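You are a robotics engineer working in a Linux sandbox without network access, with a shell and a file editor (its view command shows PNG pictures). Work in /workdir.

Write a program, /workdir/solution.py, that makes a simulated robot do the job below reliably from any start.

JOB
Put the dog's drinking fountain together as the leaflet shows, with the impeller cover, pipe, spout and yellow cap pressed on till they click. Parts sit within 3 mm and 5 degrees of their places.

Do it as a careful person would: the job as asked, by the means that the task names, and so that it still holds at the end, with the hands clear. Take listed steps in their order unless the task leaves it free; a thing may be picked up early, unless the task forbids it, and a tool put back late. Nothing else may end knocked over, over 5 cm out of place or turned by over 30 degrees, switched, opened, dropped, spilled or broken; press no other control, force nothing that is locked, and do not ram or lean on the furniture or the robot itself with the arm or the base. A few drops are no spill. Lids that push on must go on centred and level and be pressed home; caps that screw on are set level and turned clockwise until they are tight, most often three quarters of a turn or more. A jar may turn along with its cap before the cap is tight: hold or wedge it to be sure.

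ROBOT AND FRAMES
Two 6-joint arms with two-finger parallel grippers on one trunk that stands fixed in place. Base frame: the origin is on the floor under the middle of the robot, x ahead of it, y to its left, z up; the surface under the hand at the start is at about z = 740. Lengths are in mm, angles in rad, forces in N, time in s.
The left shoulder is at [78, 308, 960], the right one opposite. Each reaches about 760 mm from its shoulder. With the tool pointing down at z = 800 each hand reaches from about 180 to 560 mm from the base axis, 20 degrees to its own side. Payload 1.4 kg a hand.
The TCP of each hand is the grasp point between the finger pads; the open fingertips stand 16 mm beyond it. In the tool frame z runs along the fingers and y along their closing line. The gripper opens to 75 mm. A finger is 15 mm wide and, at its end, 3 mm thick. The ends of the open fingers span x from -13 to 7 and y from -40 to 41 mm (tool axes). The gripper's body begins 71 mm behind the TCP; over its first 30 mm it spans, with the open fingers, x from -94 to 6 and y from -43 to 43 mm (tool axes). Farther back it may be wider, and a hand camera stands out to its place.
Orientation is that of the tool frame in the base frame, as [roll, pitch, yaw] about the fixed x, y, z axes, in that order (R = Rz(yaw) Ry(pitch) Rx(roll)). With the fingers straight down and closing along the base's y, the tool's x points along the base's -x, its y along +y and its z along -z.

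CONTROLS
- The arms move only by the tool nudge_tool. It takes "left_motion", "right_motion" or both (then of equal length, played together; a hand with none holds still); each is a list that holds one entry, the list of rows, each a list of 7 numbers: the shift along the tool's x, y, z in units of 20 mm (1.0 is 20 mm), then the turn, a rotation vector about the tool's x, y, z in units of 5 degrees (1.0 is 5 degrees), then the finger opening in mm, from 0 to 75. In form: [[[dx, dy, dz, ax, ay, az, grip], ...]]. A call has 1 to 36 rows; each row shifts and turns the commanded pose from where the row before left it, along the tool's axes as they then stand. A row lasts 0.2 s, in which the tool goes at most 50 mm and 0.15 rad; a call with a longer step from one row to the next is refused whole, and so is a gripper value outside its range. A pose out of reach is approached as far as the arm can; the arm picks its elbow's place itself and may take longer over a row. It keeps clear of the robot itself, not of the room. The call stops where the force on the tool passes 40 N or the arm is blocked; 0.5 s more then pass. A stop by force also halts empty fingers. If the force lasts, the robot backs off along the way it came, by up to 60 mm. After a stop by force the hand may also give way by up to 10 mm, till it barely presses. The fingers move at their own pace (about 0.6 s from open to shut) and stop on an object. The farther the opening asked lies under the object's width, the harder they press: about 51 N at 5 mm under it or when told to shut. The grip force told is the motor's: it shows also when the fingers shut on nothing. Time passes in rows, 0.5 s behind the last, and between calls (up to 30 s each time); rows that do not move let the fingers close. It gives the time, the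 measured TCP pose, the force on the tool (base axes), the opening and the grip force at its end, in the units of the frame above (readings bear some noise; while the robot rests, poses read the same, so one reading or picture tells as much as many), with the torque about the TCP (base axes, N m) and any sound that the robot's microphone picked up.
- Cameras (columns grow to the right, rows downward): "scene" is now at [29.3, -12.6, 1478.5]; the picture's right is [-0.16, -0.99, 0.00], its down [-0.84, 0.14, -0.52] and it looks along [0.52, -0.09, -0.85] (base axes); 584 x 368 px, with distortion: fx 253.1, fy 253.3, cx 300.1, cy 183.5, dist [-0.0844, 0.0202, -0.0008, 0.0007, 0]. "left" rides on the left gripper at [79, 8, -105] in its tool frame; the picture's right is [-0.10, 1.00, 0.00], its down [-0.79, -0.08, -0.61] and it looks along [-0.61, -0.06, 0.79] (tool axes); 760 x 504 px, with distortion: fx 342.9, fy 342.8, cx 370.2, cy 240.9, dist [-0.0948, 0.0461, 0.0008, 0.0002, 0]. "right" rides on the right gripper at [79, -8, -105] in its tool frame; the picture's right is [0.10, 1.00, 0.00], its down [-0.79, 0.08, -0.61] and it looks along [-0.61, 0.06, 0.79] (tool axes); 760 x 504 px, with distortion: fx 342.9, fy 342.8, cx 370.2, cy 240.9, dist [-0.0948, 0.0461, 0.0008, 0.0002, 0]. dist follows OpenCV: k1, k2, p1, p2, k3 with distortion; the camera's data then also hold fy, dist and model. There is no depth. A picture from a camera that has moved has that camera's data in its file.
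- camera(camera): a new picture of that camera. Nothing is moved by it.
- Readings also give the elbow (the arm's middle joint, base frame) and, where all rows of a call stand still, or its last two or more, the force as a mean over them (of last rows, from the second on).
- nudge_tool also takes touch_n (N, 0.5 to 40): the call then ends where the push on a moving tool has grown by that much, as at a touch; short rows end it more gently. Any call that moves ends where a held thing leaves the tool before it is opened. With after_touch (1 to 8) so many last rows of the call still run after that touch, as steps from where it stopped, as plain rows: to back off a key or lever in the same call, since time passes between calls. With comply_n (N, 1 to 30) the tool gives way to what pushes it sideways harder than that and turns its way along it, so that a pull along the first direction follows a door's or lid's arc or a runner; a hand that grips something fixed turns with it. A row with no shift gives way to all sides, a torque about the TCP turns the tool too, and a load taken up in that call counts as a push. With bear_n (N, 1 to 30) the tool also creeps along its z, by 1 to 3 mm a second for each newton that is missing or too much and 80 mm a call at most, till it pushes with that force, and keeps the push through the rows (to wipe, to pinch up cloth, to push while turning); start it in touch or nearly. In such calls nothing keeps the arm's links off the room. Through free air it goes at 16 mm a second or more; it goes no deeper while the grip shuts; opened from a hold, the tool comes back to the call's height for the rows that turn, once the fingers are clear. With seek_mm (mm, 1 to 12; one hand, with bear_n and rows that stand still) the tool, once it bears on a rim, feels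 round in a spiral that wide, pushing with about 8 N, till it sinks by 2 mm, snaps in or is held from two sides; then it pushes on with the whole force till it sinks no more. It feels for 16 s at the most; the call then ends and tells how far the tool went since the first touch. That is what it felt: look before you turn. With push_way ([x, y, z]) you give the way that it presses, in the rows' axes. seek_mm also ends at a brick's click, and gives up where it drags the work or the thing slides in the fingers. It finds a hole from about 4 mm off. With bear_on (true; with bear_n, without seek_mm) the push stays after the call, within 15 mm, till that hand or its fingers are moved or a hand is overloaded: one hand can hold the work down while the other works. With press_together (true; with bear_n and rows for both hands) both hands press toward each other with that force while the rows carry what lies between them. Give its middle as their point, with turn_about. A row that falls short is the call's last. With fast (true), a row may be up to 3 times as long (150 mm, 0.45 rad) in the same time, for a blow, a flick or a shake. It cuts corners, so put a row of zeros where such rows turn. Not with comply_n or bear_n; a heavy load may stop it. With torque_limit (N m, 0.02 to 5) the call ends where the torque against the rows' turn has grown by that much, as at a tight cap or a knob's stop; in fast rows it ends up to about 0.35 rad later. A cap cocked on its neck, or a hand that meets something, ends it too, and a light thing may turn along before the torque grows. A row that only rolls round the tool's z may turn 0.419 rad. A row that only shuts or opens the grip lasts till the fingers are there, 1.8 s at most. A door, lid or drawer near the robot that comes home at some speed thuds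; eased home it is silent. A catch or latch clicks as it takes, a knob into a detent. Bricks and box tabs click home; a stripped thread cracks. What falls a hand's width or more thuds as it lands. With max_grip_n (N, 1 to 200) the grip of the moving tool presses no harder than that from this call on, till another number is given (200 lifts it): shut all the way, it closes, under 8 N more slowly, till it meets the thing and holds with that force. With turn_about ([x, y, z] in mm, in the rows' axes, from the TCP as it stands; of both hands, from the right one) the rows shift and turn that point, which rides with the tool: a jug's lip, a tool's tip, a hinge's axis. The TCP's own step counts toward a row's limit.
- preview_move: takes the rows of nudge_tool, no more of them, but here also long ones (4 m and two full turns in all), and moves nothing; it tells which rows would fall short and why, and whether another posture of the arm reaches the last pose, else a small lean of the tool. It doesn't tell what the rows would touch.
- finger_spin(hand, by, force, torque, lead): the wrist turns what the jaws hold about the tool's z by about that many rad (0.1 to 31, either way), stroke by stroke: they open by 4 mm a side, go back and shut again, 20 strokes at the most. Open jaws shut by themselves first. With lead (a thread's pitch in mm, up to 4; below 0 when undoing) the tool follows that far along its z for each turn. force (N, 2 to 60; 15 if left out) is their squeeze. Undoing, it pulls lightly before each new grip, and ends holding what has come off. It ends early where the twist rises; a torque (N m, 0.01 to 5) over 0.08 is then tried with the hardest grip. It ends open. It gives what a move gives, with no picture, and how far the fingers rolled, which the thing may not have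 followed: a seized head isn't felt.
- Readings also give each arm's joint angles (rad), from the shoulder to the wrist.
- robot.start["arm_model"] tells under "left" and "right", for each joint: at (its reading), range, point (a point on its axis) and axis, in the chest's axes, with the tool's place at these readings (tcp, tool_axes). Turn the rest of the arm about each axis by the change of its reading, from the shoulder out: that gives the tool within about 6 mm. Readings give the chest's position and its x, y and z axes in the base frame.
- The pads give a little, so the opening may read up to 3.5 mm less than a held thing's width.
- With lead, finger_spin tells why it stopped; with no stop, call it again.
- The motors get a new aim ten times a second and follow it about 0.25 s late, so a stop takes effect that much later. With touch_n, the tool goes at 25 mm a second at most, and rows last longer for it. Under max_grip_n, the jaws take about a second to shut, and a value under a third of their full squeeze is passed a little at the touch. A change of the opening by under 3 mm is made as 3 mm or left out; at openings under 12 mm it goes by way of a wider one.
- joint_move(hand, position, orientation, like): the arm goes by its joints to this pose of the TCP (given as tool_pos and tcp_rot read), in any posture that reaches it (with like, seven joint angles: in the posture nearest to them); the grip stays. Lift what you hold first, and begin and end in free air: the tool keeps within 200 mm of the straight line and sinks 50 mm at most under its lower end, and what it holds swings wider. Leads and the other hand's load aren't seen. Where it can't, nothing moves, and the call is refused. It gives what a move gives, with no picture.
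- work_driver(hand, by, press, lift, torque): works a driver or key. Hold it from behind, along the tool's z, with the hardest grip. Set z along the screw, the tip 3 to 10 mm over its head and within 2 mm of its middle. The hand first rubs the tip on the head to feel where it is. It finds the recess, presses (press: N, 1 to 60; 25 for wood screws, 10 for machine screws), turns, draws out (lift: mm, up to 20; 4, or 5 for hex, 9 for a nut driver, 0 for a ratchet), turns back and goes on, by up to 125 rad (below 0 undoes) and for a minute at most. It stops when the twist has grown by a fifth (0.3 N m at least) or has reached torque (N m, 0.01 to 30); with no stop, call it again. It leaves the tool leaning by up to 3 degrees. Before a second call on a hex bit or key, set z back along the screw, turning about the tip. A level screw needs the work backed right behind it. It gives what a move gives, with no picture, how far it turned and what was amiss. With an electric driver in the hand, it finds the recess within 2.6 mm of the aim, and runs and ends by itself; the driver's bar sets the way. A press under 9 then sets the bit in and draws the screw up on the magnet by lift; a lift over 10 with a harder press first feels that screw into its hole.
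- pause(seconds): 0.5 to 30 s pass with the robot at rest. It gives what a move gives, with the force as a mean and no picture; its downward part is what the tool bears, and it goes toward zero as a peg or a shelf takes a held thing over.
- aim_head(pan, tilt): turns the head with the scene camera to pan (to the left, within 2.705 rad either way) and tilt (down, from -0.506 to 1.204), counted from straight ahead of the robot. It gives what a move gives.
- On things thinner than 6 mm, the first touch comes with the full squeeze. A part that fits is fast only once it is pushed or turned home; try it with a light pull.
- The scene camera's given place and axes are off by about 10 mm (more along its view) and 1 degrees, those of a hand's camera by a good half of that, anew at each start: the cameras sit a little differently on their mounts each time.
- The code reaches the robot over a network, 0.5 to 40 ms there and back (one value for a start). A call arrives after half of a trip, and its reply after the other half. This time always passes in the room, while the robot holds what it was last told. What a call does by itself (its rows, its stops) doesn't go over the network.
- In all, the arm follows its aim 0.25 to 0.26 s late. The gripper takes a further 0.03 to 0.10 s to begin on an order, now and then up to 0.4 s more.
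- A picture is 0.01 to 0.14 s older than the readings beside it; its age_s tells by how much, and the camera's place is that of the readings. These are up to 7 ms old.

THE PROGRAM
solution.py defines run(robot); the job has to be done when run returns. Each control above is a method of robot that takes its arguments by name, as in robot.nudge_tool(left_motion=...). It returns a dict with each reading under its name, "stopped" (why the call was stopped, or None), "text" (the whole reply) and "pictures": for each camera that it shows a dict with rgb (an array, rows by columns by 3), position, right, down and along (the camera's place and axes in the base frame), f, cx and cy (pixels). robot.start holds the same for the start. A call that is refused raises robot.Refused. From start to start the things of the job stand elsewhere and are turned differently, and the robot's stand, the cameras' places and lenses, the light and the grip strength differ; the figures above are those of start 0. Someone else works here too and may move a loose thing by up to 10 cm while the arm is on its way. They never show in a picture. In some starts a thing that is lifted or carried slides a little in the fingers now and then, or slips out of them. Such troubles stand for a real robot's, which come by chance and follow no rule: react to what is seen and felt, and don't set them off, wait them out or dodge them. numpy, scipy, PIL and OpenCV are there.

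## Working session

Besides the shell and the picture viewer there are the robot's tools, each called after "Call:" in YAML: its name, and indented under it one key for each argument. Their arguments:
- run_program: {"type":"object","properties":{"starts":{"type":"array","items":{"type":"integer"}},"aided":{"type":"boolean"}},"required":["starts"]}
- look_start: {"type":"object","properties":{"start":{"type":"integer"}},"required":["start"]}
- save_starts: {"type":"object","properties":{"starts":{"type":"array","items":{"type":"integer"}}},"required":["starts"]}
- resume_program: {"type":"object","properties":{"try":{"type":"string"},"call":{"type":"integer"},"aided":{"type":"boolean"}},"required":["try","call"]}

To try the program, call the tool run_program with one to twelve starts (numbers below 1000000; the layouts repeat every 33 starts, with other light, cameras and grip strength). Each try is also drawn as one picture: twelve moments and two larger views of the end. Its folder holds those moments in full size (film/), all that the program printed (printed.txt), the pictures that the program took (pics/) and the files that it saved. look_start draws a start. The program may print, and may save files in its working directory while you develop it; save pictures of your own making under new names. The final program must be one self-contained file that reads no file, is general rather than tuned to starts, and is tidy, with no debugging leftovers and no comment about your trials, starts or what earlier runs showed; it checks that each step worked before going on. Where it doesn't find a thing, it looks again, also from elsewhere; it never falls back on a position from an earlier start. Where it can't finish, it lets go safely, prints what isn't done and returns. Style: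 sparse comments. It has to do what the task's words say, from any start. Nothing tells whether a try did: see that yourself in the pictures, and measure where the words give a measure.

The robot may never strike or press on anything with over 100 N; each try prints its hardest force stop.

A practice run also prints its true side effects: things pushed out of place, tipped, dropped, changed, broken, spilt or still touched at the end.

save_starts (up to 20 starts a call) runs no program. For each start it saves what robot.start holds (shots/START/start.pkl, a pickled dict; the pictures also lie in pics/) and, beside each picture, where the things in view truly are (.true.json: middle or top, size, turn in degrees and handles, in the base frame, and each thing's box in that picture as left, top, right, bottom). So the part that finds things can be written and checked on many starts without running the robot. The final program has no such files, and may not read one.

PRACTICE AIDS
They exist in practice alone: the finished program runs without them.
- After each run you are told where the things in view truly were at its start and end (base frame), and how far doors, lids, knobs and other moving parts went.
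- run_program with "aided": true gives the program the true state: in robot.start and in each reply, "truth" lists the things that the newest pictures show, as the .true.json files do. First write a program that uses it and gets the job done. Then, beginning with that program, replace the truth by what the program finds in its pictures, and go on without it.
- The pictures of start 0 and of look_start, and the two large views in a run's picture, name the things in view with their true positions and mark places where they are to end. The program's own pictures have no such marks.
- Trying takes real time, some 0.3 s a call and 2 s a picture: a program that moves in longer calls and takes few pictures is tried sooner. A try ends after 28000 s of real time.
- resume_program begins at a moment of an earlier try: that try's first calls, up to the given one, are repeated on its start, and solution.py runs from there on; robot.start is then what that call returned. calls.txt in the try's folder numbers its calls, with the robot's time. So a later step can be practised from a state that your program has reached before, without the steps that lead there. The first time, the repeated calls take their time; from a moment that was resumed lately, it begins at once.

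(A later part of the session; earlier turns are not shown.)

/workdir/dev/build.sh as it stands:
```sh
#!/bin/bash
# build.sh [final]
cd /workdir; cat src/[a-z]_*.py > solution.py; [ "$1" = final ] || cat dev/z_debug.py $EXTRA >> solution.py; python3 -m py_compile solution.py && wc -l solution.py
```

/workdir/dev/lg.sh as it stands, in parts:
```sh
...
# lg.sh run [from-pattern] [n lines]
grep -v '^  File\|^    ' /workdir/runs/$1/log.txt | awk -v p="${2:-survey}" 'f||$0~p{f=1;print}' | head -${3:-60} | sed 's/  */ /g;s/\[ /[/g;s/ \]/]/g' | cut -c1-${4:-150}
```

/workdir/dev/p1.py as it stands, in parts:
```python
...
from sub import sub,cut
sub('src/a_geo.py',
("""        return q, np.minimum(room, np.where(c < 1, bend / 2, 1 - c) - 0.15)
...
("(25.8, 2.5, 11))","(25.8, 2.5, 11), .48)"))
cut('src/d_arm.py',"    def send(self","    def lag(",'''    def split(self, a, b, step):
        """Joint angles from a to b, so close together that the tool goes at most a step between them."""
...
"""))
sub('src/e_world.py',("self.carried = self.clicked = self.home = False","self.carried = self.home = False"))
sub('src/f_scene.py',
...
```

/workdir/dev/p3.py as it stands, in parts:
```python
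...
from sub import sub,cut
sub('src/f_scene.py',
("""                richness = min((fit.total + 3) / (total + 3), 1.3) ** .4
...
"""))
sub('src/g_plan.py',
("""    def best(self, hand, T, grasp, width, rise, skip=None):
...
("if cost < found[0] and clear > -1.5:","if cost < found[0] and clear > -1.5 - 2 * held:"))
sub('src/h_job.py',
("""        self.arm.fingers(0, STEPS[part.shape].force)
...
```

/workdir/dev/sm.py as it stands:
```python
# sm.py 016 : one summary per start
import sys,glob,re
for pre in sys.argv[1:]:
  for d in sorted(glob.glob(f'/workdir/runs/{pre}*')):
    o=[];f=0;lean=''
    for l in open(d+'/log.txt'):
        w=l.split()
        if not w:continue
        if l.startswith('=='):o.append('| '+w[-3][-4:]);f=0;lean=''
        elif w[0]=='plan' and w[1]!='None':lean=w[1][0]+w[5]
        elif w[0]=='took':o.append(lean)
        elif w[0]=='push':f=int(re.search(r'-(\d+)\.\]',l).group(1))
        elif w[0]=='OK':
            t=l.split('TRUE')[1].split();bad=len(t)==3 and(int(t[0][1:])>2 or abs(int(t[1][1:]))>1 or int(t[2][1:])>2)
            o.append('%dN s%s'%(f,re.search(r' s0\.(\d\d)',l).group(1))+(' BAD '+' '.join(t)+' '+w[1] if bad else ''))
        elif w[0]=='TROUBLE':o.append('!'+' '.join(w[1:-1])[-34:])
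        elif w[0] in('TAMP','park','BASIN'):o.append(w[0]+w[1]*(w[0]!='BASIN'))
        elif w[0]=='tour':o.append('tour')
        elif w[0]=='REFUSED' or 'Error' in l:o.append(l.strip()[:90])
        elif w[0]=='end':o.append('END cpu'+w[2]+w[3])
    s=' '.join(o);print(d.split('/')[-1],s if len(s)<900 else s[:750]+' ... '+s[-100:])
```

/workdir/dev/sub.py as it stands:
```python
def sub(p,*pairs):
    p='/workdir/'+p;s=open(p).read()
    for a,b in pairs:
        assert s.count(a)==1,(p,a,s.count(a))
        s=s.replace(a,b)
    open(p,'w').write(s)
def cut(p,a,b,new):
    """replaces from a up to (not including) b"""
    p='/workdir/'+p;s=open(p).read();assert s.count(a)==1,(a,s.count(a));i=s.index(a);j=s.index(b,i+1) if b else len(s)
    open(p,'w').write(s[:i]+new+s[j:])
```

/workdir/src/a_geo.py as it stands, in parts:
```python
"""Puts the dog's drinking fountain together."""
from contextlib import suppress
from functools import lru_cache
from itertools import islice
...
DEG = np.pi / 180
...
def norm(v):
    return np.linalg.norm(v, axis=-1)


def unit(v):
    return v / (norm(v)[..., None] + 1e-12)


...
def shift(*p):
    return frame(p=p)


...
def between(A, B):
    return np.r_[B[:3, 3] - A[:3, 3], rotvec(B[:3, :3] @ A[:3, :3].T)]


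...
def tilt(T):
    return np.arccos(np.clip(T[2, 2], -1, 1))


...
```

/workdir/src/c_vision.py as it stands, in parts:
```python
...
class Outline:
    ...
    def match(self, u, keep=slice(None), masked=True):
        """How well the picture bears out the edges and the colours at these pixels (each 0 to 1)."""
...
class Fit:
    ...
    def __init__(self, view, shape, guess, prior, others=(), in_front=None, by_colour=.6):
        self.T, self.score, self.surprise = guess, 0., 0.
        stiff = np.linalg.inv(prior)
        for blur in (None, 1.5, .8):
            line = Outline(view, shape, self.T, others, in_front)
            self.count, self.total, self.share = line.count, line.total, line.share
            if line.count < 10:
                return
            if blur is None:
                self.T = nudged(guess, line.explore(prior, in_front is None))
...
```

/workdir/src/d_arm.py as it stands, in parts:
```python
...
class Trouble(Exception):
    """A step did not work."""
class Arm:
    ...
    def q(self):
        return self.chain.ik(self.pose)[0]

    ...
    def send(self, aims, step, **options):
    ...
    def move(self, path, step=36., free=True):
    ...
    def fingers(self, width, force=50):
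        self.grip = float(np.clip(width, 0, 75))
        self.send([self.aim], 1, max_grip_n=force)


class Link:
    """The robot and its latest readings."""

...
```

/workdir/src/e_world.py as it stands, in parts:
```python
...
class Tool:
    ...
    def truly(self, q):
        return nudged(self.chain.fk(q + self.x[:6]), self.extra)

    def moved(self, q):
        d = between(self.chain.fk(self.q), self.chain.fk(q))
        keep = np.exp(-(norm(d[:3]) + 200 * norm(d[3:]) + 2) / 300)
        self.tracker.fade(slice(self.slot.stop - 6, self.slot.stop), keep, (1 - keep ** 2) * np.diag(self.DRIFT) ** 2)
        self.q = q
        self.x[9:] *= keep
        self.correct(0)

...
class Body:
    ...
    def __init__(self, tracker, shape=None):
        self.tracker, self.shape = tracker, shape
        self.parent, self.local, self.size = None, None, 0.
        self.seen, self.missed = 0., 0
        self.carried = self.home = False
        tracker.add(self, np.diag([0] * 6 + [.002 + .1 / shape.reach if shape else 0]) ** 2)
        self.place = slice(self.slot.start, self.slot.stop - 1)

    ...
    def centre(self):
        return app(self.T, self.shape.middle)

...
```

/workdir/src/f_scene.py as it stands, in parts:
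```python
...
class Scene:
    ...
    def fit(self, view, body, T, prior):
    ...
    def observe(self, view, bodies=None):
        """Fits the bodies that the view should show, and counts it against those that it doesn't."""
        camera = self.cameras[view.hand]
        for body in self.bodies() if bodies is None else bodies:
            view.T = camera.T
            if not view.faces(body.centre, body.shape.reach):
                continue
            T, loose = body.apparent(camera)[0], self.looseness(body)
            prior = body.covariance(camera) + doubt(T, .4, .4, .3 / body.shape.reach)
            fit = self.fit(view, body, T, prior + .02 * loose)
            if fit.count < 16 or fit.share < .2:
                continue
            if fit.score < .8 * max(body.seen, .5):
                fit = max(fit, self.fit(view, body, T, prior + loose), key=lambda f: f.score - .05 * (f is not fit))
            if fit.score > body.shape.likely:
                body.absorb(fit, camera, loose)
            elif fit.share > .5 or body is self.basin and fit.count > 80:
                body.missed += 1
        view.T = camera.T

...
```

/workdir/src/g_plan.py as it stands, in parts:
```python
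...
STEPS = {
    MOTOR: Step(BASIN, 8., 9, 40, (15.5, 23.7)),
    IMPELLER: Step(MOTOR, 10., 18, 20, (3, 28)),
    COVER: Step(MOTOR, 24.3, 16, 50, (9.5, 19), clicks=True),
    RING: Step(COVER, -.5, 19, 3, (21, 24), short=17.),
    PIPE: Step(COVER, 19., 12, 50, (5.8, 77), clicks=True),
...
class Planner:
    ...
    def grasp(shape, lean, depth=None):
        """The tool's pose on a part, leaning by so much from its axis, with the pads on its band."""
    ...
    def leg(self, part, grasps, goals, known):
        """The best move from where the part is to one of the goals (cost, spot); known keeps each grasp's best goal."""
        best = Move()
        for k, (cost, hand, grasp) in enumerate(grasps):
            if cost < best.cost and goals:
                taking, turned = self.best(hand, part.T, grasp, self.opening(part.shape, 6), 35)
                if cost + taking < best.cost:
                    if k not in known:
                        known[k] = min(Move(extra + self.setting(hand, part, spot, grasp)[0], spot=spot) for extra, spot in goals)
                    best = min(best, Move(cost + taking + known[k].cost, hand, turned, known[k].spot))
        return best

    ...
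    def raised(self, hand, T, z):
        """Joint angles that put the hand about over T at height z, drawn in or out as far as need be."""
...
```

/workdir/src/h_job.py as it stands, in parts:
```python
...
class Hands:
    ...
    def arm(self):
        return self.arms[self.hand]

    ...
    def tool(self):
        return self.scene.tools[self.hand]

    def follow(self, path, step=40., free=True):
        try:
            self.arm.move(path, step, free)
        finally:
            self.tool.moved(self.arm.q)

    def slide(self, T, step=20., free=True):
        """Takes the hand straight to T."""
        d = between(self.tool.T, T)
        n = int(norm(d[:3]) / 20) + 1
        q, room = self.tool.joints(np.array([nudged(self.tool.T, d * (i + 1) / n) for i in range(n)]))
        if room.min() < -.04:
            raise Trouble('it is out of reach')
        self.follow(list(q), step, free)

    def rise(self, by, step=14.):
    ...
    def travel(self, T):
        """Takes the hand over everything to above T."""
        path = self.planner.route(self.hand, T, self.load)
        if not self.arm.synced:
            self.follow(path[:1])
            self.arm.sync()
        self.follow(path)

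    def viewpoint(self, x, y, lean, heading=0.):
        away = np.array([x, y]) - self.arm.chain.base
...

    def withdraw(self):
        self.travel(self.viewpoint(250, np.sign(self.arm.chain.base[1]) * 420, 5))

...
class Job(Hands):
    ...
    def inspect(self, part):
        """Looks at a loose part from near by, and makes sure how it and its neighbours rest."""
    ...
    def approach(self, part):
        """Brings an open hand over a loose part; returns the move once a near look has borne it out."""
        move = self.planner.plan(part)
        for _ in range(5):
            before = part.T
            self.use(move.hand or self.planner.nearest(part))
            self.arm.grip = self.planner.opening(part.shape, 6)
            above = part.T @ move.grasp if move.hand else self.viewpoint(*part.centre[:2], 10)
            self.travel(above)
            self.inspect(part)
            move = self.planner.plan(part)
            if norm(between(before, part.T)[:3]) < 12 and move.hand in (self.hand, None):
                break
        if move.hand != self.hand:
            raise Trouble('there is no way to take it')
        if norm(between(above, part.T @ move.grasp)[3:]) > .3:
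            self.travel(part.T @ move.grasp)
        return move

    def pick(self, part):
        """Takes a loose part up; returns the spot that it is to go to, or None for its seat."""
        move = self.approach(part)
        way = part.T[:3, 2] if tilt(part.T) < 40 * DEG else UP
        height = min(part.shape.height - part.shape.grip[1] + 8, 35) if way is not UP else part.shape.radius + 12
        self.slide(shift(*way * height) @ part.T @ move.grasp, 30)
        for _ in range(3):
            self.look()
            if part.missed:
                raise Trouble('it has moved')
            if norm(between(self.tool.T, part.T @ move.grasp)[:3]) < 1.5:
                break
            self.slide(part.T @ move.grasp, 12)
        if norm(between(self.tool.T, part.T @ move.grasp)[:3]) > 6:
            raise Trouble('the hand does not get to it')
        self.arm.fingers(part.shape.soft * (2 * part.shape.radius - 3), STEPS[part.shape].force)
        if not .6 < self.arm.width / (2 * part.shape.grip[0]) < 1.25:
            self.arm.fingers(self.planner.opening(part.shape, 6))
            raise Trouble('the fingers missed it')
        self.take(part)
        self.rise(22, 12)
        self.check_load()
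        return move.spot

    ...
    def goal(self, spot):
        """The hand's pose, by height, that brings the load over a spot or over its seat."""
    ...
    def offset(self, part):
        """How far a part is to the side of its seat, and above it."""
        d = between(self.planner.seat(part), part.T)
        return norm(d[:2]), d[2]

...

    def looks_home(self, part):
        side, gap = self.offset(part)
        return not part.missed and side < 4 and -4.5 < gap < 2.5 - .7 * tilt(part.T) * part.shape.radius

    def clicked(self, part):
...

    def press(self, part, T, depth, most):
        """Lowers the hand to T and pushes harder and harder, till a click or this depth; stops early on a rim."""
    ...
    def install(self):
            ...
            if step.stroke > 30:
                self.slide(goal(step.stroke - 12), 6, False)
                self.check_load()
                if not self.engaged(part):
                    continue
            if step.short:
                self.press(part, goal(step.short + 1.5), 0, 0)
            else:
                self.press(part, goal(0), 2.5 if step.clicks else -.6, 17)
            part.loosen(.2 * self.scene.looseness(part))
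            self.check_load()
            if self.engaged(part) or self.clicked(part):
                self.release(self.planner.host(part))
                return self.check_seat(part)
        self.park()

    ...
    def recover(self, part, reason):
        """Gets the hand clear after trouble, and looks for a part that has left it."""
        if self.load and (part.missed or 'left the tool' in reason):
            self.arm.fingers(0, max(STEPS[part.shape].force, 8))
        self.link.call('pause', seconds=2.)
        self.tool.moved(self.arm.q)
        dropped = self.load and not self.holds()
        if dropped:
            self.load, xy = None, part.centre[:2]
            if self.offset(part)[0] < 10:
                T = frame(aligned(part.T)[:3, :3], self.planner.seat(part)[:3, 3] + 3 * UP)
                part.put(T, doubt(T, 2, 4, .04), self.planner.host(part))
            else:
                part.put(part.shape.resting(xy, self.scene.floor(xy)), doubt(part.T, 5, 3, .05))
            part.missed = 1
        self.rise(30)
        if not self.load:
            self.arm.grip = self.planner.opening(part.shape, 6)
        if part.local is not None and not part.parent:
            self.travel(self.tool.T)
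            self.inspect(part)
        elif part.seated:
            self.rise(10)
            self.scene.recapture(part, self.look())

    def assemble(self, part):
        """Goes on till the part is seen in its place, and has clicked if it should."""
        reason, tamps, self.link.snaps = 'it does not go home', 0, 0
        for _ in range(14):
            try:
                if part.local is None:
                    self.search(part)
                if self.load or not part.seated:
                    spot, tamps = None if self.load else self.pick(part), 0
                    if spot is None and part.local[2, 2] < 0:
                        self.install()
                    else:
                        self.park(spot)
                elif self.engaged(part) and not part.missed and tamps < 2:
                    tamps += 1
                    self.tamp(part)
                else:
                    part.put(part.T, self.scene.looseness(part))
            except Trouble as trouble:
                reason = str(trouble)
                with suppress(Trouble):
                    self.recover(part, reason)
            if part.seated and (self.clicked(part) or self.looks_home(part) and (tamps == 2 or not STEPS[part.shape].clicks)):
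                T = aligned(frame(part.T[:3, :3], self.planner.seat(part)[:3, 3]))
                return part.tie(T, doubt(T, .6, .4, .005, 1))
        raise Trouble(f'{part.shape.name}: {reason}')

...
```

```bash
cd /workdir && cat > dev/p4.py <<'E'
from sub import *
sub('src/d_arm.py',("""        self.grip = float(np.clip(width, 0, 75))
        self.send([self.aim], 1, max_grip_n=force)
""","""        self.grip = float(np.clip(width, 0, 75))
        try:
            self.send([self.aim], 1, max_grip_n=force)
        except Trouble:
            self.send([self.aim], 1, max_grip_n=force)
"""))
sub('src/a_geo.py',("from contextlib import suppress\n","from collections import Counter\nfrom contextlib import suppress\n"))
sub('src/e_world.py',("""        self.carried = self.home = False
""","""        self.carried = self.home = False
        self.tried = Counter()
"""))
sub('src/g_plan.py',("""        for k, (cost, hand, grasp) in enumerate(grasps):
""","""        for k, (cost, hand, grasp) in enumerate(grasps):
            cost += .4 * part.tried[hand, round(grasp[2, 2], 2)]
"""))
sub('src/f_scene.py',("""            if fit.score > body.shape.likely:
""","""            if fit.score > body.shape.likely or fit.support > .5 and fit.range < 200:
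"""))
sub('src/c_vision.py',("self.T, self.score, self.surprise = guess, 0., 0.","self.T, self.score, self.support, self.surprise = guess, 0., 0., 0."))
sub('src/h_job.py',
("""        if room.min() < -.04:
            raise Trouble('it is out of reach')
        self.follow(list(q), step, free)
""","""        if room[-1] < -.04:
            raise Trouble('it is out of reach')
        self.follow(list(q[room >= -.04]), step, free)
"""),
("""    def withdraw(self):
""","""    def vantage(self, part):
        xy = part.centre[:2]
        return shift(0, 0, -95) @ self.viewpoint(*(xy + 60 * unit(self.arm.chain.base - xy)), 5)

    def withdraw(self):
"""),
("""part.T @ move.grasp if move.hand else self.viewpoint(*part.centre[:2], 10)""","""part.T @ move.grasp if move.hand and tilt(part.T) < 40 * DEG else self.vantage(part)"""),
("""        if norm(between(above, part.T @ move.grasp)[3:]) > .3:
""","""        if norm(between(above, part.T @ move.grasp)[3:]) > .3 or tilt(part.T) > 40 * DEG:
"""),
("""        self.slide(shift(*way * height) @ part.T @ move.grasp, 30)
""","""        above = shift(*way * height) @ part.T @ move.grasp
        part.tried[move.hand, round(move.grasp[2, 2], 2)] += 1
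        self.slide(self.tool.truly(self.planner.raised(self.hand, above, above[2, 3])), 30)
"""),
("""        self.arm.fingers(part.shape.soft * (2 * part.shape.radius - 3), STEPS[part.shape].force)
""","""        self.arm.fingers(part.shape.soft * (2 * part.shape.radius - 4), STEPS[part.shape].force)
        self.tool.moved(self.arm.q)
"""),
("""    def looks_home(self, part):
        side, gap = self.offset(part)
        return not part.missed and side < 4 and -4.5 < gap < 2.5 - .7 * tilt(part.T) * part.shape.radius
""","""    def looks_home(self, part, tamps):
        side, gap = self.offset(part)
        gap += .7 * tilt(part.T) * part.shape.radius * (gap > 0)
        return not part.missed and side < 4 and -4.5 < gap < 2.5 + 1.2 * tamps
"""),
("self.press(part, goal(0), 2.5 if step.clicks else -.6, 17)","self.press(part, goal(0), 2.5, 17)"),
("""            self.travel(self.tool.T)
            self.inspect(part)
""","""            self.travel(self.vantage(part))
            self.inspect(part)
"""),
("""            if part.seated and (self.clicked(part) or self.looks_home(part) and (tamps == 2 or not STEPS[part.shape].clicks)):
""","""            silent = tamps == 2 or not STEPS[part.shape].clicks
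            if part.seated and (self.clicked(part) or silent and self.looks_home(part, tamps)):
"""))
E
cd dev && python3 p4.py && cd .. && dev/build.sh && python3 -c "import solution" && sed -n 1,40p dev/layouts2.py | head -30
```

```text
1977 solution.py
import json,glob,pickle,numpy as np,collections
from PIL import Image
rows=collections.defaultdict(list)
for s in range(33):
    st=pickle.load(open(f'shots/{s}/start.pkl','rb'))
    th={}
    for c in ['scene','left','right']:
        for t in json.load(open(f'shots/{s}/pics/000_{c}.true.json'))['things']:
            th[(t['name'],tuple(t['centre']))]=t
    for k in sorted(th):
        t=th[k]; rows[t['name']].append((s,t))
for n,l in rows.items():
    c=np.array([t['centre'] for s,t in l])
    print(n,len(l),'sizes',set(tuple(t['size']) for s,t in l),'min',c.min(0),'max',c.max(0))
    print('    tilted:',[(s,t['tilt'],t['centre'][2]) for s,t in l if t['tilt']>0 or t['foot_top_z'][0]<745 and n not in('drying board','fountain basin','leaflet')])
```

```bash
cd /workdir && cat > dev/p5.py <<'E'
from sub import *
sub('src/h_job.py',
("""        gap += .7 * tilt(part.T) * part.shape.radius * (gap > 0)
        return not part.missed and side < 4 and -4.5 < gap < 2.5 + 1.2 * tamps
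""","""        return not part.missed and side < 4 and -4.5 < gap < 2.5 + 1.2 * tamps - .7 * tilt(part.T) * part.shape.radius
"""))
E
cd dev && python3 p5.py && cd .. && dev/build.sh
```

```text
1976 solution.py
```

Call:
run_program:
  starts: [2,100,103,104,106,110,113,114]
  aided: true

```text
start 2: the program ran to its end; ended at 370 s after 372 calls; force stops 0; side effects: none; picture: runs/020_start2/film.png
truly, at the start (base frame, mm): fountain basin middle [405.0, -82.0, 786.0], turned 24.0 degrees; pump motor middle [329.0, 115.0, 763.0], turned 140.0 degrees; pump impeller middle [460.0, 105.0, 763.0], turned 9.0 degrees; foam ring middle [337.0, -289.0, 759.0], turned 82.0 degrees; filter plate middle [539.0, 301.0, 761.0], turned -25.0 degrees; carbon filter middle [356.0, 301.0, 758.0], turned -5.0 degrees; carbon filter middle [373.0, 190.0, 758.0], turned -123.0 degrees; drinking dish middle [509.0, -502.0, 762.0], turned 31.0 degrees; impeller cover middle [549.0, 139.0, 764.0], turned 66.0 degrees; riser pipe middle [539.0, 90.0, 788.0], turned -90.0 degrees; dome spout middle [493.0, -303.0, 763.0], turned 114.0 degrees; spout cap middle [347.0, -405.0, 757.0], turned -114.0 degrees; drying board middle [469.0, -408.0, 744.0], turned -92.0 degrees; drying board middle [439.0, 200.0, 744.0], turned -90.0 degrees
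truly, at the end (base frame, mm): fountain basin middle [405.0, -82.0, 786.0], turned 24.0 degrees; filter plate middle [405.0, -82.0, 818.0], turned -71.0 degrees; carbon filter middle [388.0, -32.0, 819.0], turned -68.0 degrees; drinking dish middle [405.0, -82.0, 839.0], turned 94.0 degrees; riser pipe middle [405.0, -82.0, 830.0], turned -118.0 degrees; dome spout middle [405.0, -82.0, 870.0], turned 159.0 degrees; spout cap middle [405.0, -82.0, 884.0], turned -63.0 degrees; drying board middle [469.0, -408.0, 744.0], turned -92.0 degrees; drying board middle [439.0, 200.0, 744.0], turned -90.0 degrees

start 100: the program ran to its end; ended at 463 s after 445 calls; force stops 0; side effects: none; picture: runs/020_start100/film.png
truly, at the start (base frame, mm): fountain basin middle [516.0, -87.0, 786.0], turned 70.0 degrees; pump motor middle [361.0, 129.0, 763.0], turned -172.0 degrees; pump impeller middle [410.0, 109.0, 763.0], turned -91.0 degrees; foam ring middle [401.0, -284.0, 761.0], turned 149.0 degrees; filter plate middle [551.0, 298.0, 761.0], turned -67.0 degrees; carbon filter middle [378.0, 301.0, 758.0], turned -92.0 degrees; carbon filter middle [375.0, 211.0, 758.0], turned -92.0 degrees; drinking dish middle [577.0, -459.0, 760.0], turned -96.0 degrees; impeller cover middle [521.0, 98.0, 764.0], turned -178.0 degrees; riser pipe middle [571.0, 95.0, 788.0], turned -92.0 degrees; dome spout middle [612.0, -291.0, 761.0], turned 68.0 degrees; spout cap middle [365.0, -383.0, 757.0], turned -60.0 degrees; drying board middle [475.0, 208.0, 744.0], turned -92.0 degrees; drying board middle [480.0, -375.0, 744.0], turned -89.0 degrees
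truly, at the end (base frame, mm): fountain basin middle [517.0, -87.0, 786.0], turned 70.0 degrees; filter plate middle [517.0, -86.0, 818.0], turned -99.0 degrees; carbon filter middle [525.0, -35.0, 819.0], turned -126.0 degrees; drinking dish middle [517.0, -87.0, 839.0], turned -59.0 degrees; riser pipe middle [517.0, -86.0, 830.0], turned -106.0 degrees; dome spout middle [517.0, -86.0, 870.0], turned 89.0 degrees; spout cap middle [517.0, -86.0, 884.0], turned -26.0 degrees; drying board middle [480.0, -375.0, 744.0], turned -89.0 degrees; drying board middle [475.0, 208.0, 744.0], turned -92.0 degrees

start 103: the program ran to its end; ended at 371 s after 366 calls; force stops 0; side effects: none; picture: runs/020_start103/film.png
truly, at the start (base frame, mm): fountain basin middle [486.0, 32.0, 786.0], turned -176.0 degrees; pump motor middle [323.0, 217.0, 763.0], turned 109.0 degrees; pump impeller middle [404.0, 224.0, 763.0], turned 63.0 degrees; foam ring middle [339.0, -200.0, 761.0], turned 141.0 degrees; filter plate middle [528.0, 409.0, 761.0], turned -151.0 degrees; carbon filter middle [344.0, 439.0, 758.0], turned 79.0 degrees; carbon filter middle [312.0, 346.0, 755.0], turned -177.0 degrees; drinking dish middle [393.0, -406.0, 762.0], turned 172.0 degrees; impeller cover middle [500.0, 230.0, 764.0], turned -141.0 degrees; riser pipe middle [544.0, 202.0, 788.0], turned -92.0 degrees; dome spout middle [533.0, -229.0, 763.0], turned -96.0 degrees; spout cap middle [511.0, -137.0, 748.0], turned -77.0 degrees; drying board middle [447.0, 314.0, 744.0], turned -92.0 degrees; drying board middle [428.0, -324.0, 744.0], turned -96.0 degrees
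truly, at the end (base frame, mm): fountain basin middle [486.0, 36.0, 786.0], turned -175.0 degrees; filter plate middle [487.0, 36.0, 818.0], turned 158.0 degrees; carbon filter middle [439.0, 55.0, 819.0], turned 15.0 degrees; carbon filter middle [536.0, 16.0, 819.0], turned 99.0 degrees; drinking dish middle [487.0, 36.0, 839.0], turned -135.0 degrees; riser pipe middle [487.0, 36.0, 830.0], turned -115.0 degrees; dome spout middle [487.0, 36.0, 870.0], turned -71.0 degrees; spout cap middle [487.0, 36.0, 884.0], turned -57.0 degrees; drying board middle [428.0, -324.0, 744.0], turned -96.0 degrees; drying board middle [447.0, 314.0, 744.0], turned -92.0 degrees

start 104: the program ran to its end; ended at 432 s after 407 calls; force stops 0; side effects: none; picture: runs/020_start104/film.png
truly, at the start (base frame, mm): fountain basin middle [502.0, -106.0, 786.0], turned -88.0 degrees; pump motor middle [338.0, 64.0, 760.0], turned 27.0 degrees; pump impeller middle [401.0, 123.0, 763.0], turned -98.0 degrees; foam ring middle [342.0, -250.0, 759.0], turned 74.0 degrees; filter plate middle [515.0, 294.0, 761.0], turned -151.0 degrees; carbon filter middle [343.0, 334.0, 758.0], turned 74.0 degrees; carbon filter middle [321.0, 151.0, 756.0], turned -139.0 degrees; drinking dish middle [524.0, -487.0, 760.0], turned -159.0 degrees; impeller cover middle [499.0, 101.0, 764.0], turned 73.0 degrees; riser pipe middle [551.0, 91.0, 788.0], turned -92.0 degrees; dome spout middle [522.0, -292.0, 763.0], turned -92.0 degrees; spout cap middle [313.0, -415.0, 757.0], turned -40.0 degrees; drying board middle [456.0, 206.0, 744.0], turned -92.0 degrees; drying board middle [425.0, -394.0, 744.0], turned -92.0 degrees
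truly, at the end (base frame, mm): fountain basin middle [502.0, -106.0, 786.0], turned -88.0 degrees; filter plate middle [502.0, -106.0, 818.0], turned 173.0 degrees; carbon filter middle [554.0, -112.0, 819.0], turned -13.0 degrees; drinking dish middle [501.0, -106.0, 839.0], turned -105.0 degrees; dome spout middle [501.0, -106.0, 870.0], turned 3.0 degrees; spout cap middle [501.0, -106.0, 884.0], turned 128.0 degrees; drying board middle [425.0, -394.0, 744.0], turned -92.0 degrees; drying board middle [456.0, 206.0, 744.0], turned -92.0 degrees

start 106: the program ran to its end; ended at 393 s after 383 calls; force stops 0; side effects: none; picture: runs/020_start106/film.png
truly, at the start (base frame, mm): fountain basin middle [440.0, -65.0, 786.0], turned -91.0 degrees; pump motor middle [319.0, 142.0, 763.0], turned 0.0 degrees; pump impeller middle [353.0, 90.0, 763.0], turned 76.0 degrees; foam ring middle [370.0, -228.0, 760.0], turned -151.0 degrees; filter plate middle [502.0, 255.0, 761.0], turned -170.0 degrees; carbon filter middle [299.0, 328.0, 757.0], turned -143.0 degrees; carbon filter middle [336.0, 245.0, 758.0], turned -96.0 degrees; drinking dish middle [506.0, -421.0, 761.0], turned 94.0 degrees; impeller cover middle [410.0, 76.0, 764.0], turned -91.0 degrees; riser pipe middle [475.0, 74.0, 788.0], turned -91.0 degrees; dome spout middle [521.0, -261.0, 761.0], turned -119.0 degrees; spout cap middle [280.0, -333.0, 757.0], turned 83.0 degrees; drying board middle [378.0, 187.0, 744.0], turned -91.0 degrees; drying board middle [389.0, -370.0, 744.0], turned -90.0 degrees; leaflet middle [679.0, -85.0, 873.0], turned -90.0 degrees
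truly, at the end (base frame, mm): fountain basin middle [439.0, -66.0, 786.0], turned -91.0 degrees; filter plate middle [440.0, -66.0, 818.0], turned 166.0 degrees; carbon filter middle [389.0, -54.0, 819.0], turned 125.0 degrees; carbon filter middle [491.0, -79.0, 819.0], turned -81.0 degrees; drinking dish middle [440.0, -66.0, 839.0], turned 144.0 degrees; riser pipe middle [440.0, -66.0, 830.0], turned -93.0 degrees; dome spout middle [440.0, -66.0, 870.0], turned -92.0 degrees; spout cap middle [440.0, -66.0, 884.0], turned 108.0 degrees; drying board middle [389.0, -370.0, 744.0], turned -90.0 degrees; drying board middle [378.0, 187.0, 744.0], turned -91.0 degrees

start 110: the program ran to its end; ended at 430 s after 437 calls; force stops 0; side effects: none; picture: runs/020_start110/film.png
truly, at the start (base frame, mm): fountain basin middle [464.0, -137.0, 786.0], turned -90.0 degrees; pump motor middle [292.0, 65.0, 763.0], turned -118.0 degrees; pump impeller middle [312.0, 168.0, 763.0], turned -159.0 degrees; foam ring middle [259.0, -384.0, 759.0], turned -33.0 degrees; filter plate middle [441.0, 255.0, 761.0], turned 102.0 degrees; carbon filter middle [360.0, 101.0, 758.0], turned 83.0 degrees; carbon filter middle [285.0, 265.0, 758.0], turned -75.0 degrees; drinking dish middle [419.0, -459.0, 762.0], turned -90.0 degrees; impeller cover middle [450.0, 59.0, 764.0], turned 1.0 degrees; riser pipe middle [490.0, 59.0, 788.0], turned -84.0 degrees; dome spout middle [514.0, -308.0, 763.0], turned 158.0 degrees; spout cap middle [360.0, -307.0, 757.0], turned -180.0 degrees; drying board middle [379.0, 158.0, 744.0], turned -84.0 degrees; drying board middle [393.0, -423.0, 744.0], turned -90.0 degrees; leaflet middle [685.0, -163.0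, 873.0], turned -91.0 degrees
truly, at the end (base frame, mm): fountain basin middle [467.0, -137.0, 786.0], turned -90.0 degrees; filter plate middle [467.0, -136.0, 818.0], turned 54.0 degrees; drinking dish middle [467.0, -136.0, 839.0], turned -28.0 degrees; riser pipe middle [468.0, -136.0, 830.0], turned -81.0 degrees; dome spout middle [468.0, -136.0, 870.0], turned 157.0 degrees; spout cap middle [468.0, -136.0, 884.0], turned 145.0 degrees; drying board middle [393.0, -423.0, 744.0], turned -90.0 degrees; drying board middle [379.0, 158.0, 744.0], turned -84.0 degrees

start 113: the program ran to its end; ended at 468 s after 475 calls; force stops 0; side effects: none; picture: runs/020_start113/film.png
truly, at the start (base frame, mm): fountain basin middle [556.0, -75.0, 786.0], turned -91.0 degrees; pump motor middle [350.0, 127.0, 760.0], turned -116.0 degrees; pump impeller middle [447.0, 74.0, 763.0], turned 89.0 degrees; foam ring middle [362.0, -345.0, 761.0], turned 22.0 degrees; filter plate middle [550.0, 340.0, 761.0], turned 35.0 degrees; carbon filter middle [550.0, 171.0, 758.0], turned 109.0 degrees; carbon filter middle [355.0, 226.0, 756.0], turned 49.0 degrees; drinking dish middle [533.0, -462.0, 762.0], turned -142.0 degrees; impeller cover middle [520.0, 98.0, 764.0], turned -90.0 degrees; riser pipe middle [585.0, 97.0, 788.0], turned -90.0 degrees; dome spout middle [515.0, -233.0, 761.0], turned 112.0 degrees; spout cap middle [410.0, -313.0, 757.0], turned 6.0 degrees; drying board middle [486.0, 208.0, 744.0], turned -90.0 degrees; drying board middle [501.0, -390.0, 744.0], turned -70.0 degrees
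truly, at the end (base frame, mm): fountain basin middle [556.0, -75.0, 786.0], turned -91.0 degrees; filter plate middle [557.0, -75.0, 818.0], turned -12.0 degrees; carbon filter middle [608.0, -85.0, 819.0], turned 25.0 degrees; drinking dish middle [557.0, -75.0, 839.0], turned -107.0 degrees; riser pipe middle [557.0, -75.0, 830.0], turned -130.0 degrees; dome spout middle [557.0, -75.0, 870.0], turned 57.0 degrees; spout cap middle [557.0, -75.0, 884.0], turned 35.0 degrees; drying board middle [501.0, -390.0, 744.0], turned -70.0 degrees; drying board middle [486.0, 208.0, 744.0], turned -90.0 degrees

start 114: the program ran to its end; ended at 579 s after 566 calls; force stops 0; side effects: none; picture: runs/020_start114/film.png
truly, at the start (base frame, mm): fountain basin middle [513.0, -201.0, 786.0], turned -103.0 degrees; pump motor middle [416.0, -47.0, 760.0], turned -41.0 degrees; pump impeller middle [548.0, 18.0, 763.0], turned 116.0 degrees; foam ring middle [402.0, -394.0, 758.0], turned -70.0 degrees; filter plate middle [623.0, 211.0, 761.0], turned -162.0 degrees; carbon filter middle [413.0, 244.0, 755.0], turned -33.0 degrees; carbon filter middle [416.0, 116.0, 758.0], turned -36.0 degrees; drinking dish middle [614.0, -566.0, 761.0], turned 147.0 degrees; impeller cover middle [465.0, 21.0, 764.0], turned -88.0 degrees; riser pipe middle [639.0, -10.0, 788.0], turned -90.0 degrees; spout cap middle [441.0, -488.0, 757.0], turned 70.0 degrees; drying board middle [539.0, -470.0, 744.0], turned -90.0 degrees; drying board middle [539.0, 100.0, 744.0], turned -90.0 degrees
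truly, at the end (base frame, mm): fountain basin middle [514.0, -202.0, 786.0], turned -100.0 degrees; filter plate middle [514.0, -201.0, 818.0], turned 162.0 degrees; carbon filter middle [465.0, -186.0, 819.0], turned -90.0 degrees; carbon filter middle [563.0, -217.0, 819.0], turned -74.0 degrees; drinking dish middle [514.0, -201.0, 839.0], turned -171.0 degrees; riser pipe middle [513.0, -202.0, 830.0], turned -104.0 degrees; dome spout middle [513.0, -202.0, 870.0], turned -128.0 degrees; spout cap middle [513.0, -202.0, 884.0], turned 104.0 degrees; drying board middle [539.0, -470.0, 744.0], turned -90.0 degrees
```

```bash
cd /workdir && python3 dev/sm.py 020; grep -c "'heard'" runs/020_*/log.txt
```

```text
020_start100 tour | otor r14 17N s42 | ller r14 17N s49 | over l35 TAMP#116 TAMP#133 27N s47 BAD r4 z2 t7 #149 | ring r14 ! pose is now the measured one #160 0N s86 | pipe l35 17N s68 | late l42 12N s64 | lter l28 12N s64 | lter r35 12N s54 | dish r21 ! pose is now the measured one #327 r28 17N s72 | pout r35 TAMP#396 17N s78 | cap r14 12N s67 END cpu70#445
020_start103 tour | otor l14 17N s35 | ller l14 17N s76 | over l14 12N s66 | ring ! pose is now the measured one #127 r21 0N s83 | pipe l14 17N s73 | late l21 17N s78 | lter l21 12N s65 | lter l7 17N s73 | dish r28 17N s64 | pout r28 17N s73 | cap r28 17N s64 END cpu65#366
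020_start104 tour | otor r14 17N s51 | ller r21 17N s59 | over l7 park#91 r7 12N s65 | ring r7 ! pose is now the measured one #135 r35 0N s87 | pipe l35 7N s70 | late l42 12N s71 | lter l0 park#250 r21 12N s78 | lter r7 17N s75 | dish r14 17N s68 | pout r0 17N s82 | cap r0 12N s76 END cpu69#407
020_start106 tour | otor r14 17N s52 | ller r7 17N s67 | over r14 TAMP#117 17N s71 | ring r28 ! pose is now the measured one #139 0N s89 | pipe l21 17N s78 | late l21 17N s74 | lter l28 12N s67 | lter l7 12N s72 | dish r14 12N s65 | pout r28 17N s87 | cap r0 17N s75 END cpu62#383
020_start110 tour | otor r14 17N s45 | ller r21 17N s65 | over r21 17N s50 | ring !it is out of reach #136 r10 ! pose is now the measured one #152 r35 0N s86 | pipe r28 17N s79 | late l35 12N s72 | lter r14 17N s73 | lter r35 TAMP#334 12N s75 | dish r7 17N s68 | pout r14 17N s80 | cap r0 17N s74 END cpu68#437
020_start113 tour | otor r28 17N s45 | ller r28 17N s61 | over l35 12N s60 | ring ! pose is now the measured one #130 r28 0N s83 | pipe l42 park#225 r28 7N s65 | late l42 17N s79 | lter l14 park#324 r35 17N s53 | lter r28 17N s64 | dish r35 17N s70 | pout r35 17N s71 | cap r35 17N s73 END cpu79#475
020_start114 tour | otor r14 17N s49 | ller r35 park#126 r75 park#147 r49 park#168 r7 17N s58 | over r14 12N s64 | ring ! pose is now the measured one #247 r7 0N s85 | pipe r49 17N s74 | late l28 park#324 r21 ! pose is now the measured one #347 r14 17N s76 | lter r21 17N s74 | lter l42 7N s63 | dish r42 7N s62 | pout r49 park#500 r0 17N s77 | cap r14 17N s77 END cpu92#566
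020_start2 tour | otor r14 17N s46 | ller l14 17N s73 | over l14 17N s70 | ring ! pose is now the measured one #120 r0 0N s84 | pipe l14 7N s79 | late l21 17N s75 | lter l7 17N s74 | lter r28 17N s61 | dish r7 17N s53 | pout r0 TAMP#327 17N s74 | cap r0 17N s64 END cpu62#372
runs/020_start100/log.txt:3
runs/020_start103/log.txt:4
runs/020_start104/log.txt:4
runs/020_start106/log.txt:4
runs/020_start110/log.txt:4
runs/020_start113/log.txt:4
runs/020_start114/log.txt:4
runs/020_start2/log.txt:4
```

```bash
cd /workdir && cat > dev/seg.sh <<'E'
#!/bin/bash
# seg.sh run from# to# [width]
grep -v '^  File\|^    ' /workdir/runs/$1/log.txt | sed 's/  */ /g;s/\[ /[/g;s/ \]/]/g' | awk -v a=$2 -v b=$3 '{if(match($0,/#[0-9]+/)){n=substr($0,RSTART+1,RLENGTH-1)+0}} n>=a&&n<=b' | sed 's/ | .*//' | cut -c1-${4:-170}
E
chmod +x dev/seg.sh; dev/seg.sh 020_start100 96 150; grep "heard" runs/020_start100/log.txt
```

```text
 look #96 t124 w45.2 cover [520.9 97.5 763.9] t0.9 s0.53 true[0.1 0.5 0.1] t0
 took #97 t126 w32.0
 look #99 t127 w32.0 cover [521.3 96.9 786.] t1.1 s0.64 true[0.7 -0.9 -0.] t0
 look #101 t130 w32.0 cover [516. -87.6 875.6] t0.7 s0.66 true[0. 0.6 0.4] t1 seat[-1. -1. 87.5] relerr[-0. 0.1 0.7]
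 look #103 t131 w32.0 cover [515.9 -86.5 819.5] t0.2 s0.64 true[-0.9 0.5 -1.5] t1 seat[-1.1 -0. 31.5] relerr[-0.8 -0.1 -1.3]
 look #105 t132 w32.0 cover [515.6 -85.9 810.5] t0.1 s0.56 true[0.4 0.9 -1.5] t1 seat[-1.5 0.6 22.4] relerr[0.5 0.3 -1.2]
 look #107 t133 w32.0 cover [516.9 -86.6 806.5] t0.1 s0.52 true[0.1 0.6 0.5] t1 seat[-0.2 -0.1 18.5] relerr[0.1 0.1 0.7]
 slid #108 t134 F[3.1 -1.9 5.2] w32.0 off[2.6 -0.6 4.1] tilt0.5 miss [2.6 -0.4 5.5]
 push [-0. -0. -7.] #109 t136 F[-6.2 4.8 8.1] w32.0 off[1. -0. 1.8] tilt0.1
 push [-0. -0. -12.] #110 t137 F[-6. 2.9 13.3] w32.0 off[1.5 1.2 0.2] tilt0.1
 push [-0. -0. -17.] #111 t138 F[-0.8 -0.1 16.5] w32.0 off[1.9 0.6 -2.4] tilt0.3
 relax #112 t141 F[-2. 1.3 0.2] w32.0 off[3.3 -2.3 1.7] tilt0.9
 look #113 t141 w32.0 cover [520.6 -88. 789.5] t0.9 s0.52 true[0.4 -0. 0.5] t6 seat[3.6 -1.7 1.5] relerr[0.5 -0.6 0.7]
 release #113 t141
 look #116 t143 w41.9 cover [520.9 -87.9 790.1] t4.8 s0.50 true[0.1 0.9 -0.1] t6 seat[2.6 -0.8 2.1] relerr[0.2 0.3 0.1]
 TAMP #116 t143
 look #120 t153 w18.7 cover [521. -87.7 790.] t5.4 s0.62 true[0. 0.7 0.] t6 seat[2.3 -0.7 2.] relerr[0.3 0.3 0.2]
 look #122 t154 w18.7 cover [520.3 -86.3 790.] t5.5 s0.59 true[0.7 -0.7 0.] t6 seat[2.4 -0.6 2.] relerr[0.2 0.3 0.3]
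 look #124 t155 w18.7 cover [520.4 -86.4 789.9] t5.9 s0.58 true[0.6 -0.6 0.1] t6 seat[2.4 -0.6 1.9] relerr[0.1 0.3 0.4]
 slid #125 t156 F[1.3 -0.3 1.8] miss [2.4 -0.6 3.6]
 push [-0. -0. -7.] #126 t157 F[3.1 1.1 7.5]
 push [-0. -0. -12.] #127 t159 F[5.9 1.4 11.4]
 push [-0. -0. -17.] #128 t160 F[2.1 -0.4 15.7]
 push [-0. -0. -22.] #129 t161 F[3.5 1.3 19.9]
 push [-0. -0. -27.] #130 t162 F[-0.7 -0.1 24.9]
 relax #131 t164 F[-6.1 -2.6 1.]
 look #133 t165 w18.7 cover [519.4 -88.6 789.7] t6.9 s0.61 true[-0.4 -0.4 0.3] t6 seat[1.8 -1.6 1.7] relerr[-0.8 0.1 0.6]
 TAMP #133 t165
 look #136 t172 w18.7 cover [519.6 -88.6 789.6] t6.3 s0.51 true[-0.6 -0.4 0.4] t6 seat[2.2 -1.8 1.4] relerr[-1.1 0.2 0.9]
 look #138 t173 w18.7 cover [520.9 -91.4 789.7] t6.4 s0.42 true[-1.9 2.4 0.3] t6 seat[2.1 -1.7 1.5] relerr[-1. 0.1 0.8]
 look #140 t174 w18.7 cover [520.7 -91.4 789.6] t6.2 s0.46 true[-1.7 2.4 0.4] t6 seat[2.3 -1.8 1.3] relerr[-1.2 0.1 1.]
 slid #141 t175 F[-1.8 0.4 0.6] miss [0.6 1.4 4.5]
 push [-0. -0. -7.] #142 t176 F[3.7 2.6 6.3]
 push [-0. -0. -12.] #143 t177 F[3.8 1.9 10.2]
 push [-0. -0. -17.] #144 t178 F[4.3 2.7 15.9]
 push [-0. -0. -22.] #145 t180 F[1.8 1.4 19.7]
 push [-0. -0. -27.] #146 t181 F[0.1 -0.7 24.9]
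 relax #147 t183 F[3.8 2.5 0.5]
 look #149 t184 w18.7 cover [520.3 -91.6 789.5] t6.1 s0.47 true[-1.3 2.6 0.5] t7 seat[2.3 -2. 1.1] relerr[-0.9 0.4 1.2]
 OK #149 t184 cover [520.3 -91.6 789.5] t6.1 s0.47 true[-1.3 2.6 0.5] t7 [2.3 -2. 1.1] 55/42 TRUE r4 z2 t7
== foam ring #149 t184
 plan right cost 0.3 lean 14 seat
  #208 {'heard': 'snap, snap'}
  #407 {'heard': 'snap'}
  #437 {'heard': 'snap'}
```

```bash
cd /workdir && dev/seg.sh 020_start100 156 166 150; echo; dev/seg.sh 020_start100 318 336 150; echo;  dev/seg.sh 020_start114 340 356 150; echo;  dev/seg.sh 020_start110 128 158 150; grep -h "stopped'" runs/020_*/log.txt | cut -c1-110
```

```text
 look #157 t193 w67.6 ring [401.9 -285.4 761.] t0.2 s0.79 true[-0.9 1.4 0.] t0
 took #159 t196 w51.5
 #160 {'stopped': 'stopped in row 1 (right hand): the held thing left the tool; the commanded pose is now the measured one'}
 TROUBLE stopped in row 1 (right hand): the held thing left the tool; the commanded pose is now the measured one #160 t196

 look #318 t347 w47.3 dish [580.3 -459.3 758.8] t4.9 s0.73 true[-3.3 0.3 1.2] t4
 look #320 t348 w47.3 dish [580.5 -459.2 758.7] t4.9 s0.67 true[-3.5 0.2 1.3] t4
 look #322 t349 w47.3 dish [580.6 -459.2 758.8] t4.9 s0.68 true[-3.6 0.2 1.2] t4
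 took #324 t351 w35.1
 look #326 t352 w35.1 dish [574.7 -456.7 773.9] t6.2 s0.66 true[-3.7 0.7 0.1] t6
 #327 {'stopped': 'stopped in row 4 (right hand): the held thing left the tool; the commanded pose is now the measured one'}
 TROUBLE stopped in row 4 (right hand): the held thing left the tool; the commanded pose is now the measured one #327 t354
 look #334 t362 w47.6 dish [575.9 -459.6 761.3] t6.1 s0.52 true[-1.9 1.6 -1.3] t4
 settle dish [575.9 -459.6 761.3] t6.1 s0.52 true[-1.9 1.6 -1.3] t4
 plan right cost 0.6 lean 28 seat
 look #336 t363 w47.6 dish [575.4 -459.4 760.3] t5.8 s0.68 true[-1.4 1.4 -0.3] t4
 settle dish [575.4 -459.4 760.3] t5.8 s0.68 true[-1.4 1.4 -0.3] t4
 plan right cost 0.7 lean 28 seat

 look #340 t362 w42.2 plate [478. 7.2 761.5] t0.2 s0.73 true[1. -0.2 -0.5] t0
 look #342 t363 w42.2 plate [478. 7.4 761.5] t0.2 s0.71 true[1. -0.4 -0.5] t0
 took #344 t365 w29.1
 look #346 t366 w30.0 plate [476. 5.2 773.4] t0.4 s0.72 true[1. -1.2 -9.4] t0
 #347 {'stopped': 'stopped in row 1 (right hand): the held thing left the tool; the commanded pose is now the measured one'}
 TROUBLE stopped in row 1 (right hand): the held thing left the tool; the commanded pose is now the measured one #347 t368
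 look #354 t376 w42.0 plate [475.5 4.5 761.8] t0.3 s0.76 true[1.5 -0.5 -0.8] t0
 settle plate [475.5 4.5 761.8] t0.3 s0.76 true[1.5 -0.5 -0.8] t0
 plan right cost 0.4 lean 14 seat
 look #356 t378 w42.0 plate [475.6 4.6 761.8] t0.2 s0.76 true[1.4 -0.6 -0.8] t0
 settle plate [475.6 4.6 761.8] t0.2 s0.76 true[1.4 -0.6 -0.8] t0
 plan right cost 0.4 lean 14 seat

 look #128 t145 w32.3 cover [464.1 -138. 787.5] t0.5 s0.56 true[0.9 2. 0.5] t0 seat[0.5 0.2 -0.6] relerr[-0.6 -0.2 0.8]
 release #128 t145
 look #131 t147 w42.4 cover [464.9 -137.8 787.1] t0.3 s0.50 true[0.1 1.8 0.9] t0 seat[1.2 0.4 -1.] relerr[-1.4 -0.4 1.2]
 OK #131 t147 cover [464.9 -137.8 787.1] t0.3 s0.50 true[0.1 1.8 0.9] t0 [1.2 0.4 -1.] 64/13 TRUE r1 z0 t0
== foam ring #131 t147
 plan right cost 1.5 lean 0 seat
 look #133 t152 w67.3 ring [257.3 -385.3 759.5] t15.0 s0.89 true[1.7 1.3 -0.5] t15
 settle ring [257.3 -385.3 759.5] t15.0 s0.89 true[1.7 1.3 -0.5] t15
 plan right cost 1.4 lean 0 seat
 look #135 t154 w67.3 ring [257.3 -385.5 759.6] t15.1 s0.83 true[1.7 1.5 -0.6] t15
 #136 {'right hand out of reach, approached as far as the arm can': "row 4 (row 4: the arm would meet the robot's body; short by 4.0 mm and 0.0 rad)"}
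 TROUBLE it is out of reach #136 t155
 look #142 t163 w67.3 ring [257.3 -385.6 759.4] t15.1 s0.81 true[1.7 1.6 -0.4] t15
 settle ring [257.3 -385.6 759.4] t15.1 s0.81 true[1.7 1.6 -0.4] t15
 plan right cost 1.7 lean 10 seat
 look #144 t166 w67.3 ring [257.3 -385.6 759.5] t15.1 s0.87 true[1.7 1.6 -0.5] t15
 settle ring [257.3 -385.6 759.5] t15.1 s0.87 true[1.7 1.6 -0.5] t15
 plan right cost 1.7 lean 10 seat
 look #146 t169 w67.3 ring [257.2 -385.6 759.4] t15.2 s0.84 true[1.8 1.6 -0.4] t15
 look #148 t170 w67.3 ring [257.2 -385.6 759.4] t15.2 s0.81 true[1.8 1.6 -0.4] t15
 look #150 t171 w67.3 ring [257.2 -385.6 759.4] t15.2 s0.81 true[1.8 1.6 -0.4] t15
 took #151 t173 w50.5
 #152 {'stopped': 'stopped in row 1 (right hand): the held thing left the tool; the commanded pose is now the measured one'}
 TROUBLE stopped in row 1 (right hand): the held thing left the tool; the commanded pose is now the measured one #152 t173
  #160 {'stopped': 'stopped in row 1 (right hand): the held thing left the tool; the commanded pose is now the
  #327 {'stopped': 'stopped in row 4 (right hand): the held thing left the tool; the commanded pose is now the
  #127 {'stopped': 'stopped in row 1 (right hand): the held thing left the tool; the commanded pose is now the
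  #135 {'stopped': 'stopped in row 1 (right hand): the held thing left the tool; the commanded pose is now the
  #139 {'stopped': 'stopped in row 2 (right hand): the held thing left the tool; the commanded pose is now the
  #152 {'stopped': 'stopped in row 1 (right hand): the held thing left the tool; the commanded pose is now the
  #130 {'stopped': 'stopped in row 1 (right hand): the held thing left the tool; the commanded pose is now the
  #247 {'stopped': 'stopped in row 1 (right hand): the held thing left the tool; the commanded pose is now the
  #347 {'stopped': 'stopped in row 1 (right hand): the held thing left the tool; the commanded pose is now the
  #120 {'stopped': 'stopped in row 1 (right hand): the held thing left the tool; the commanded pose is now the
```

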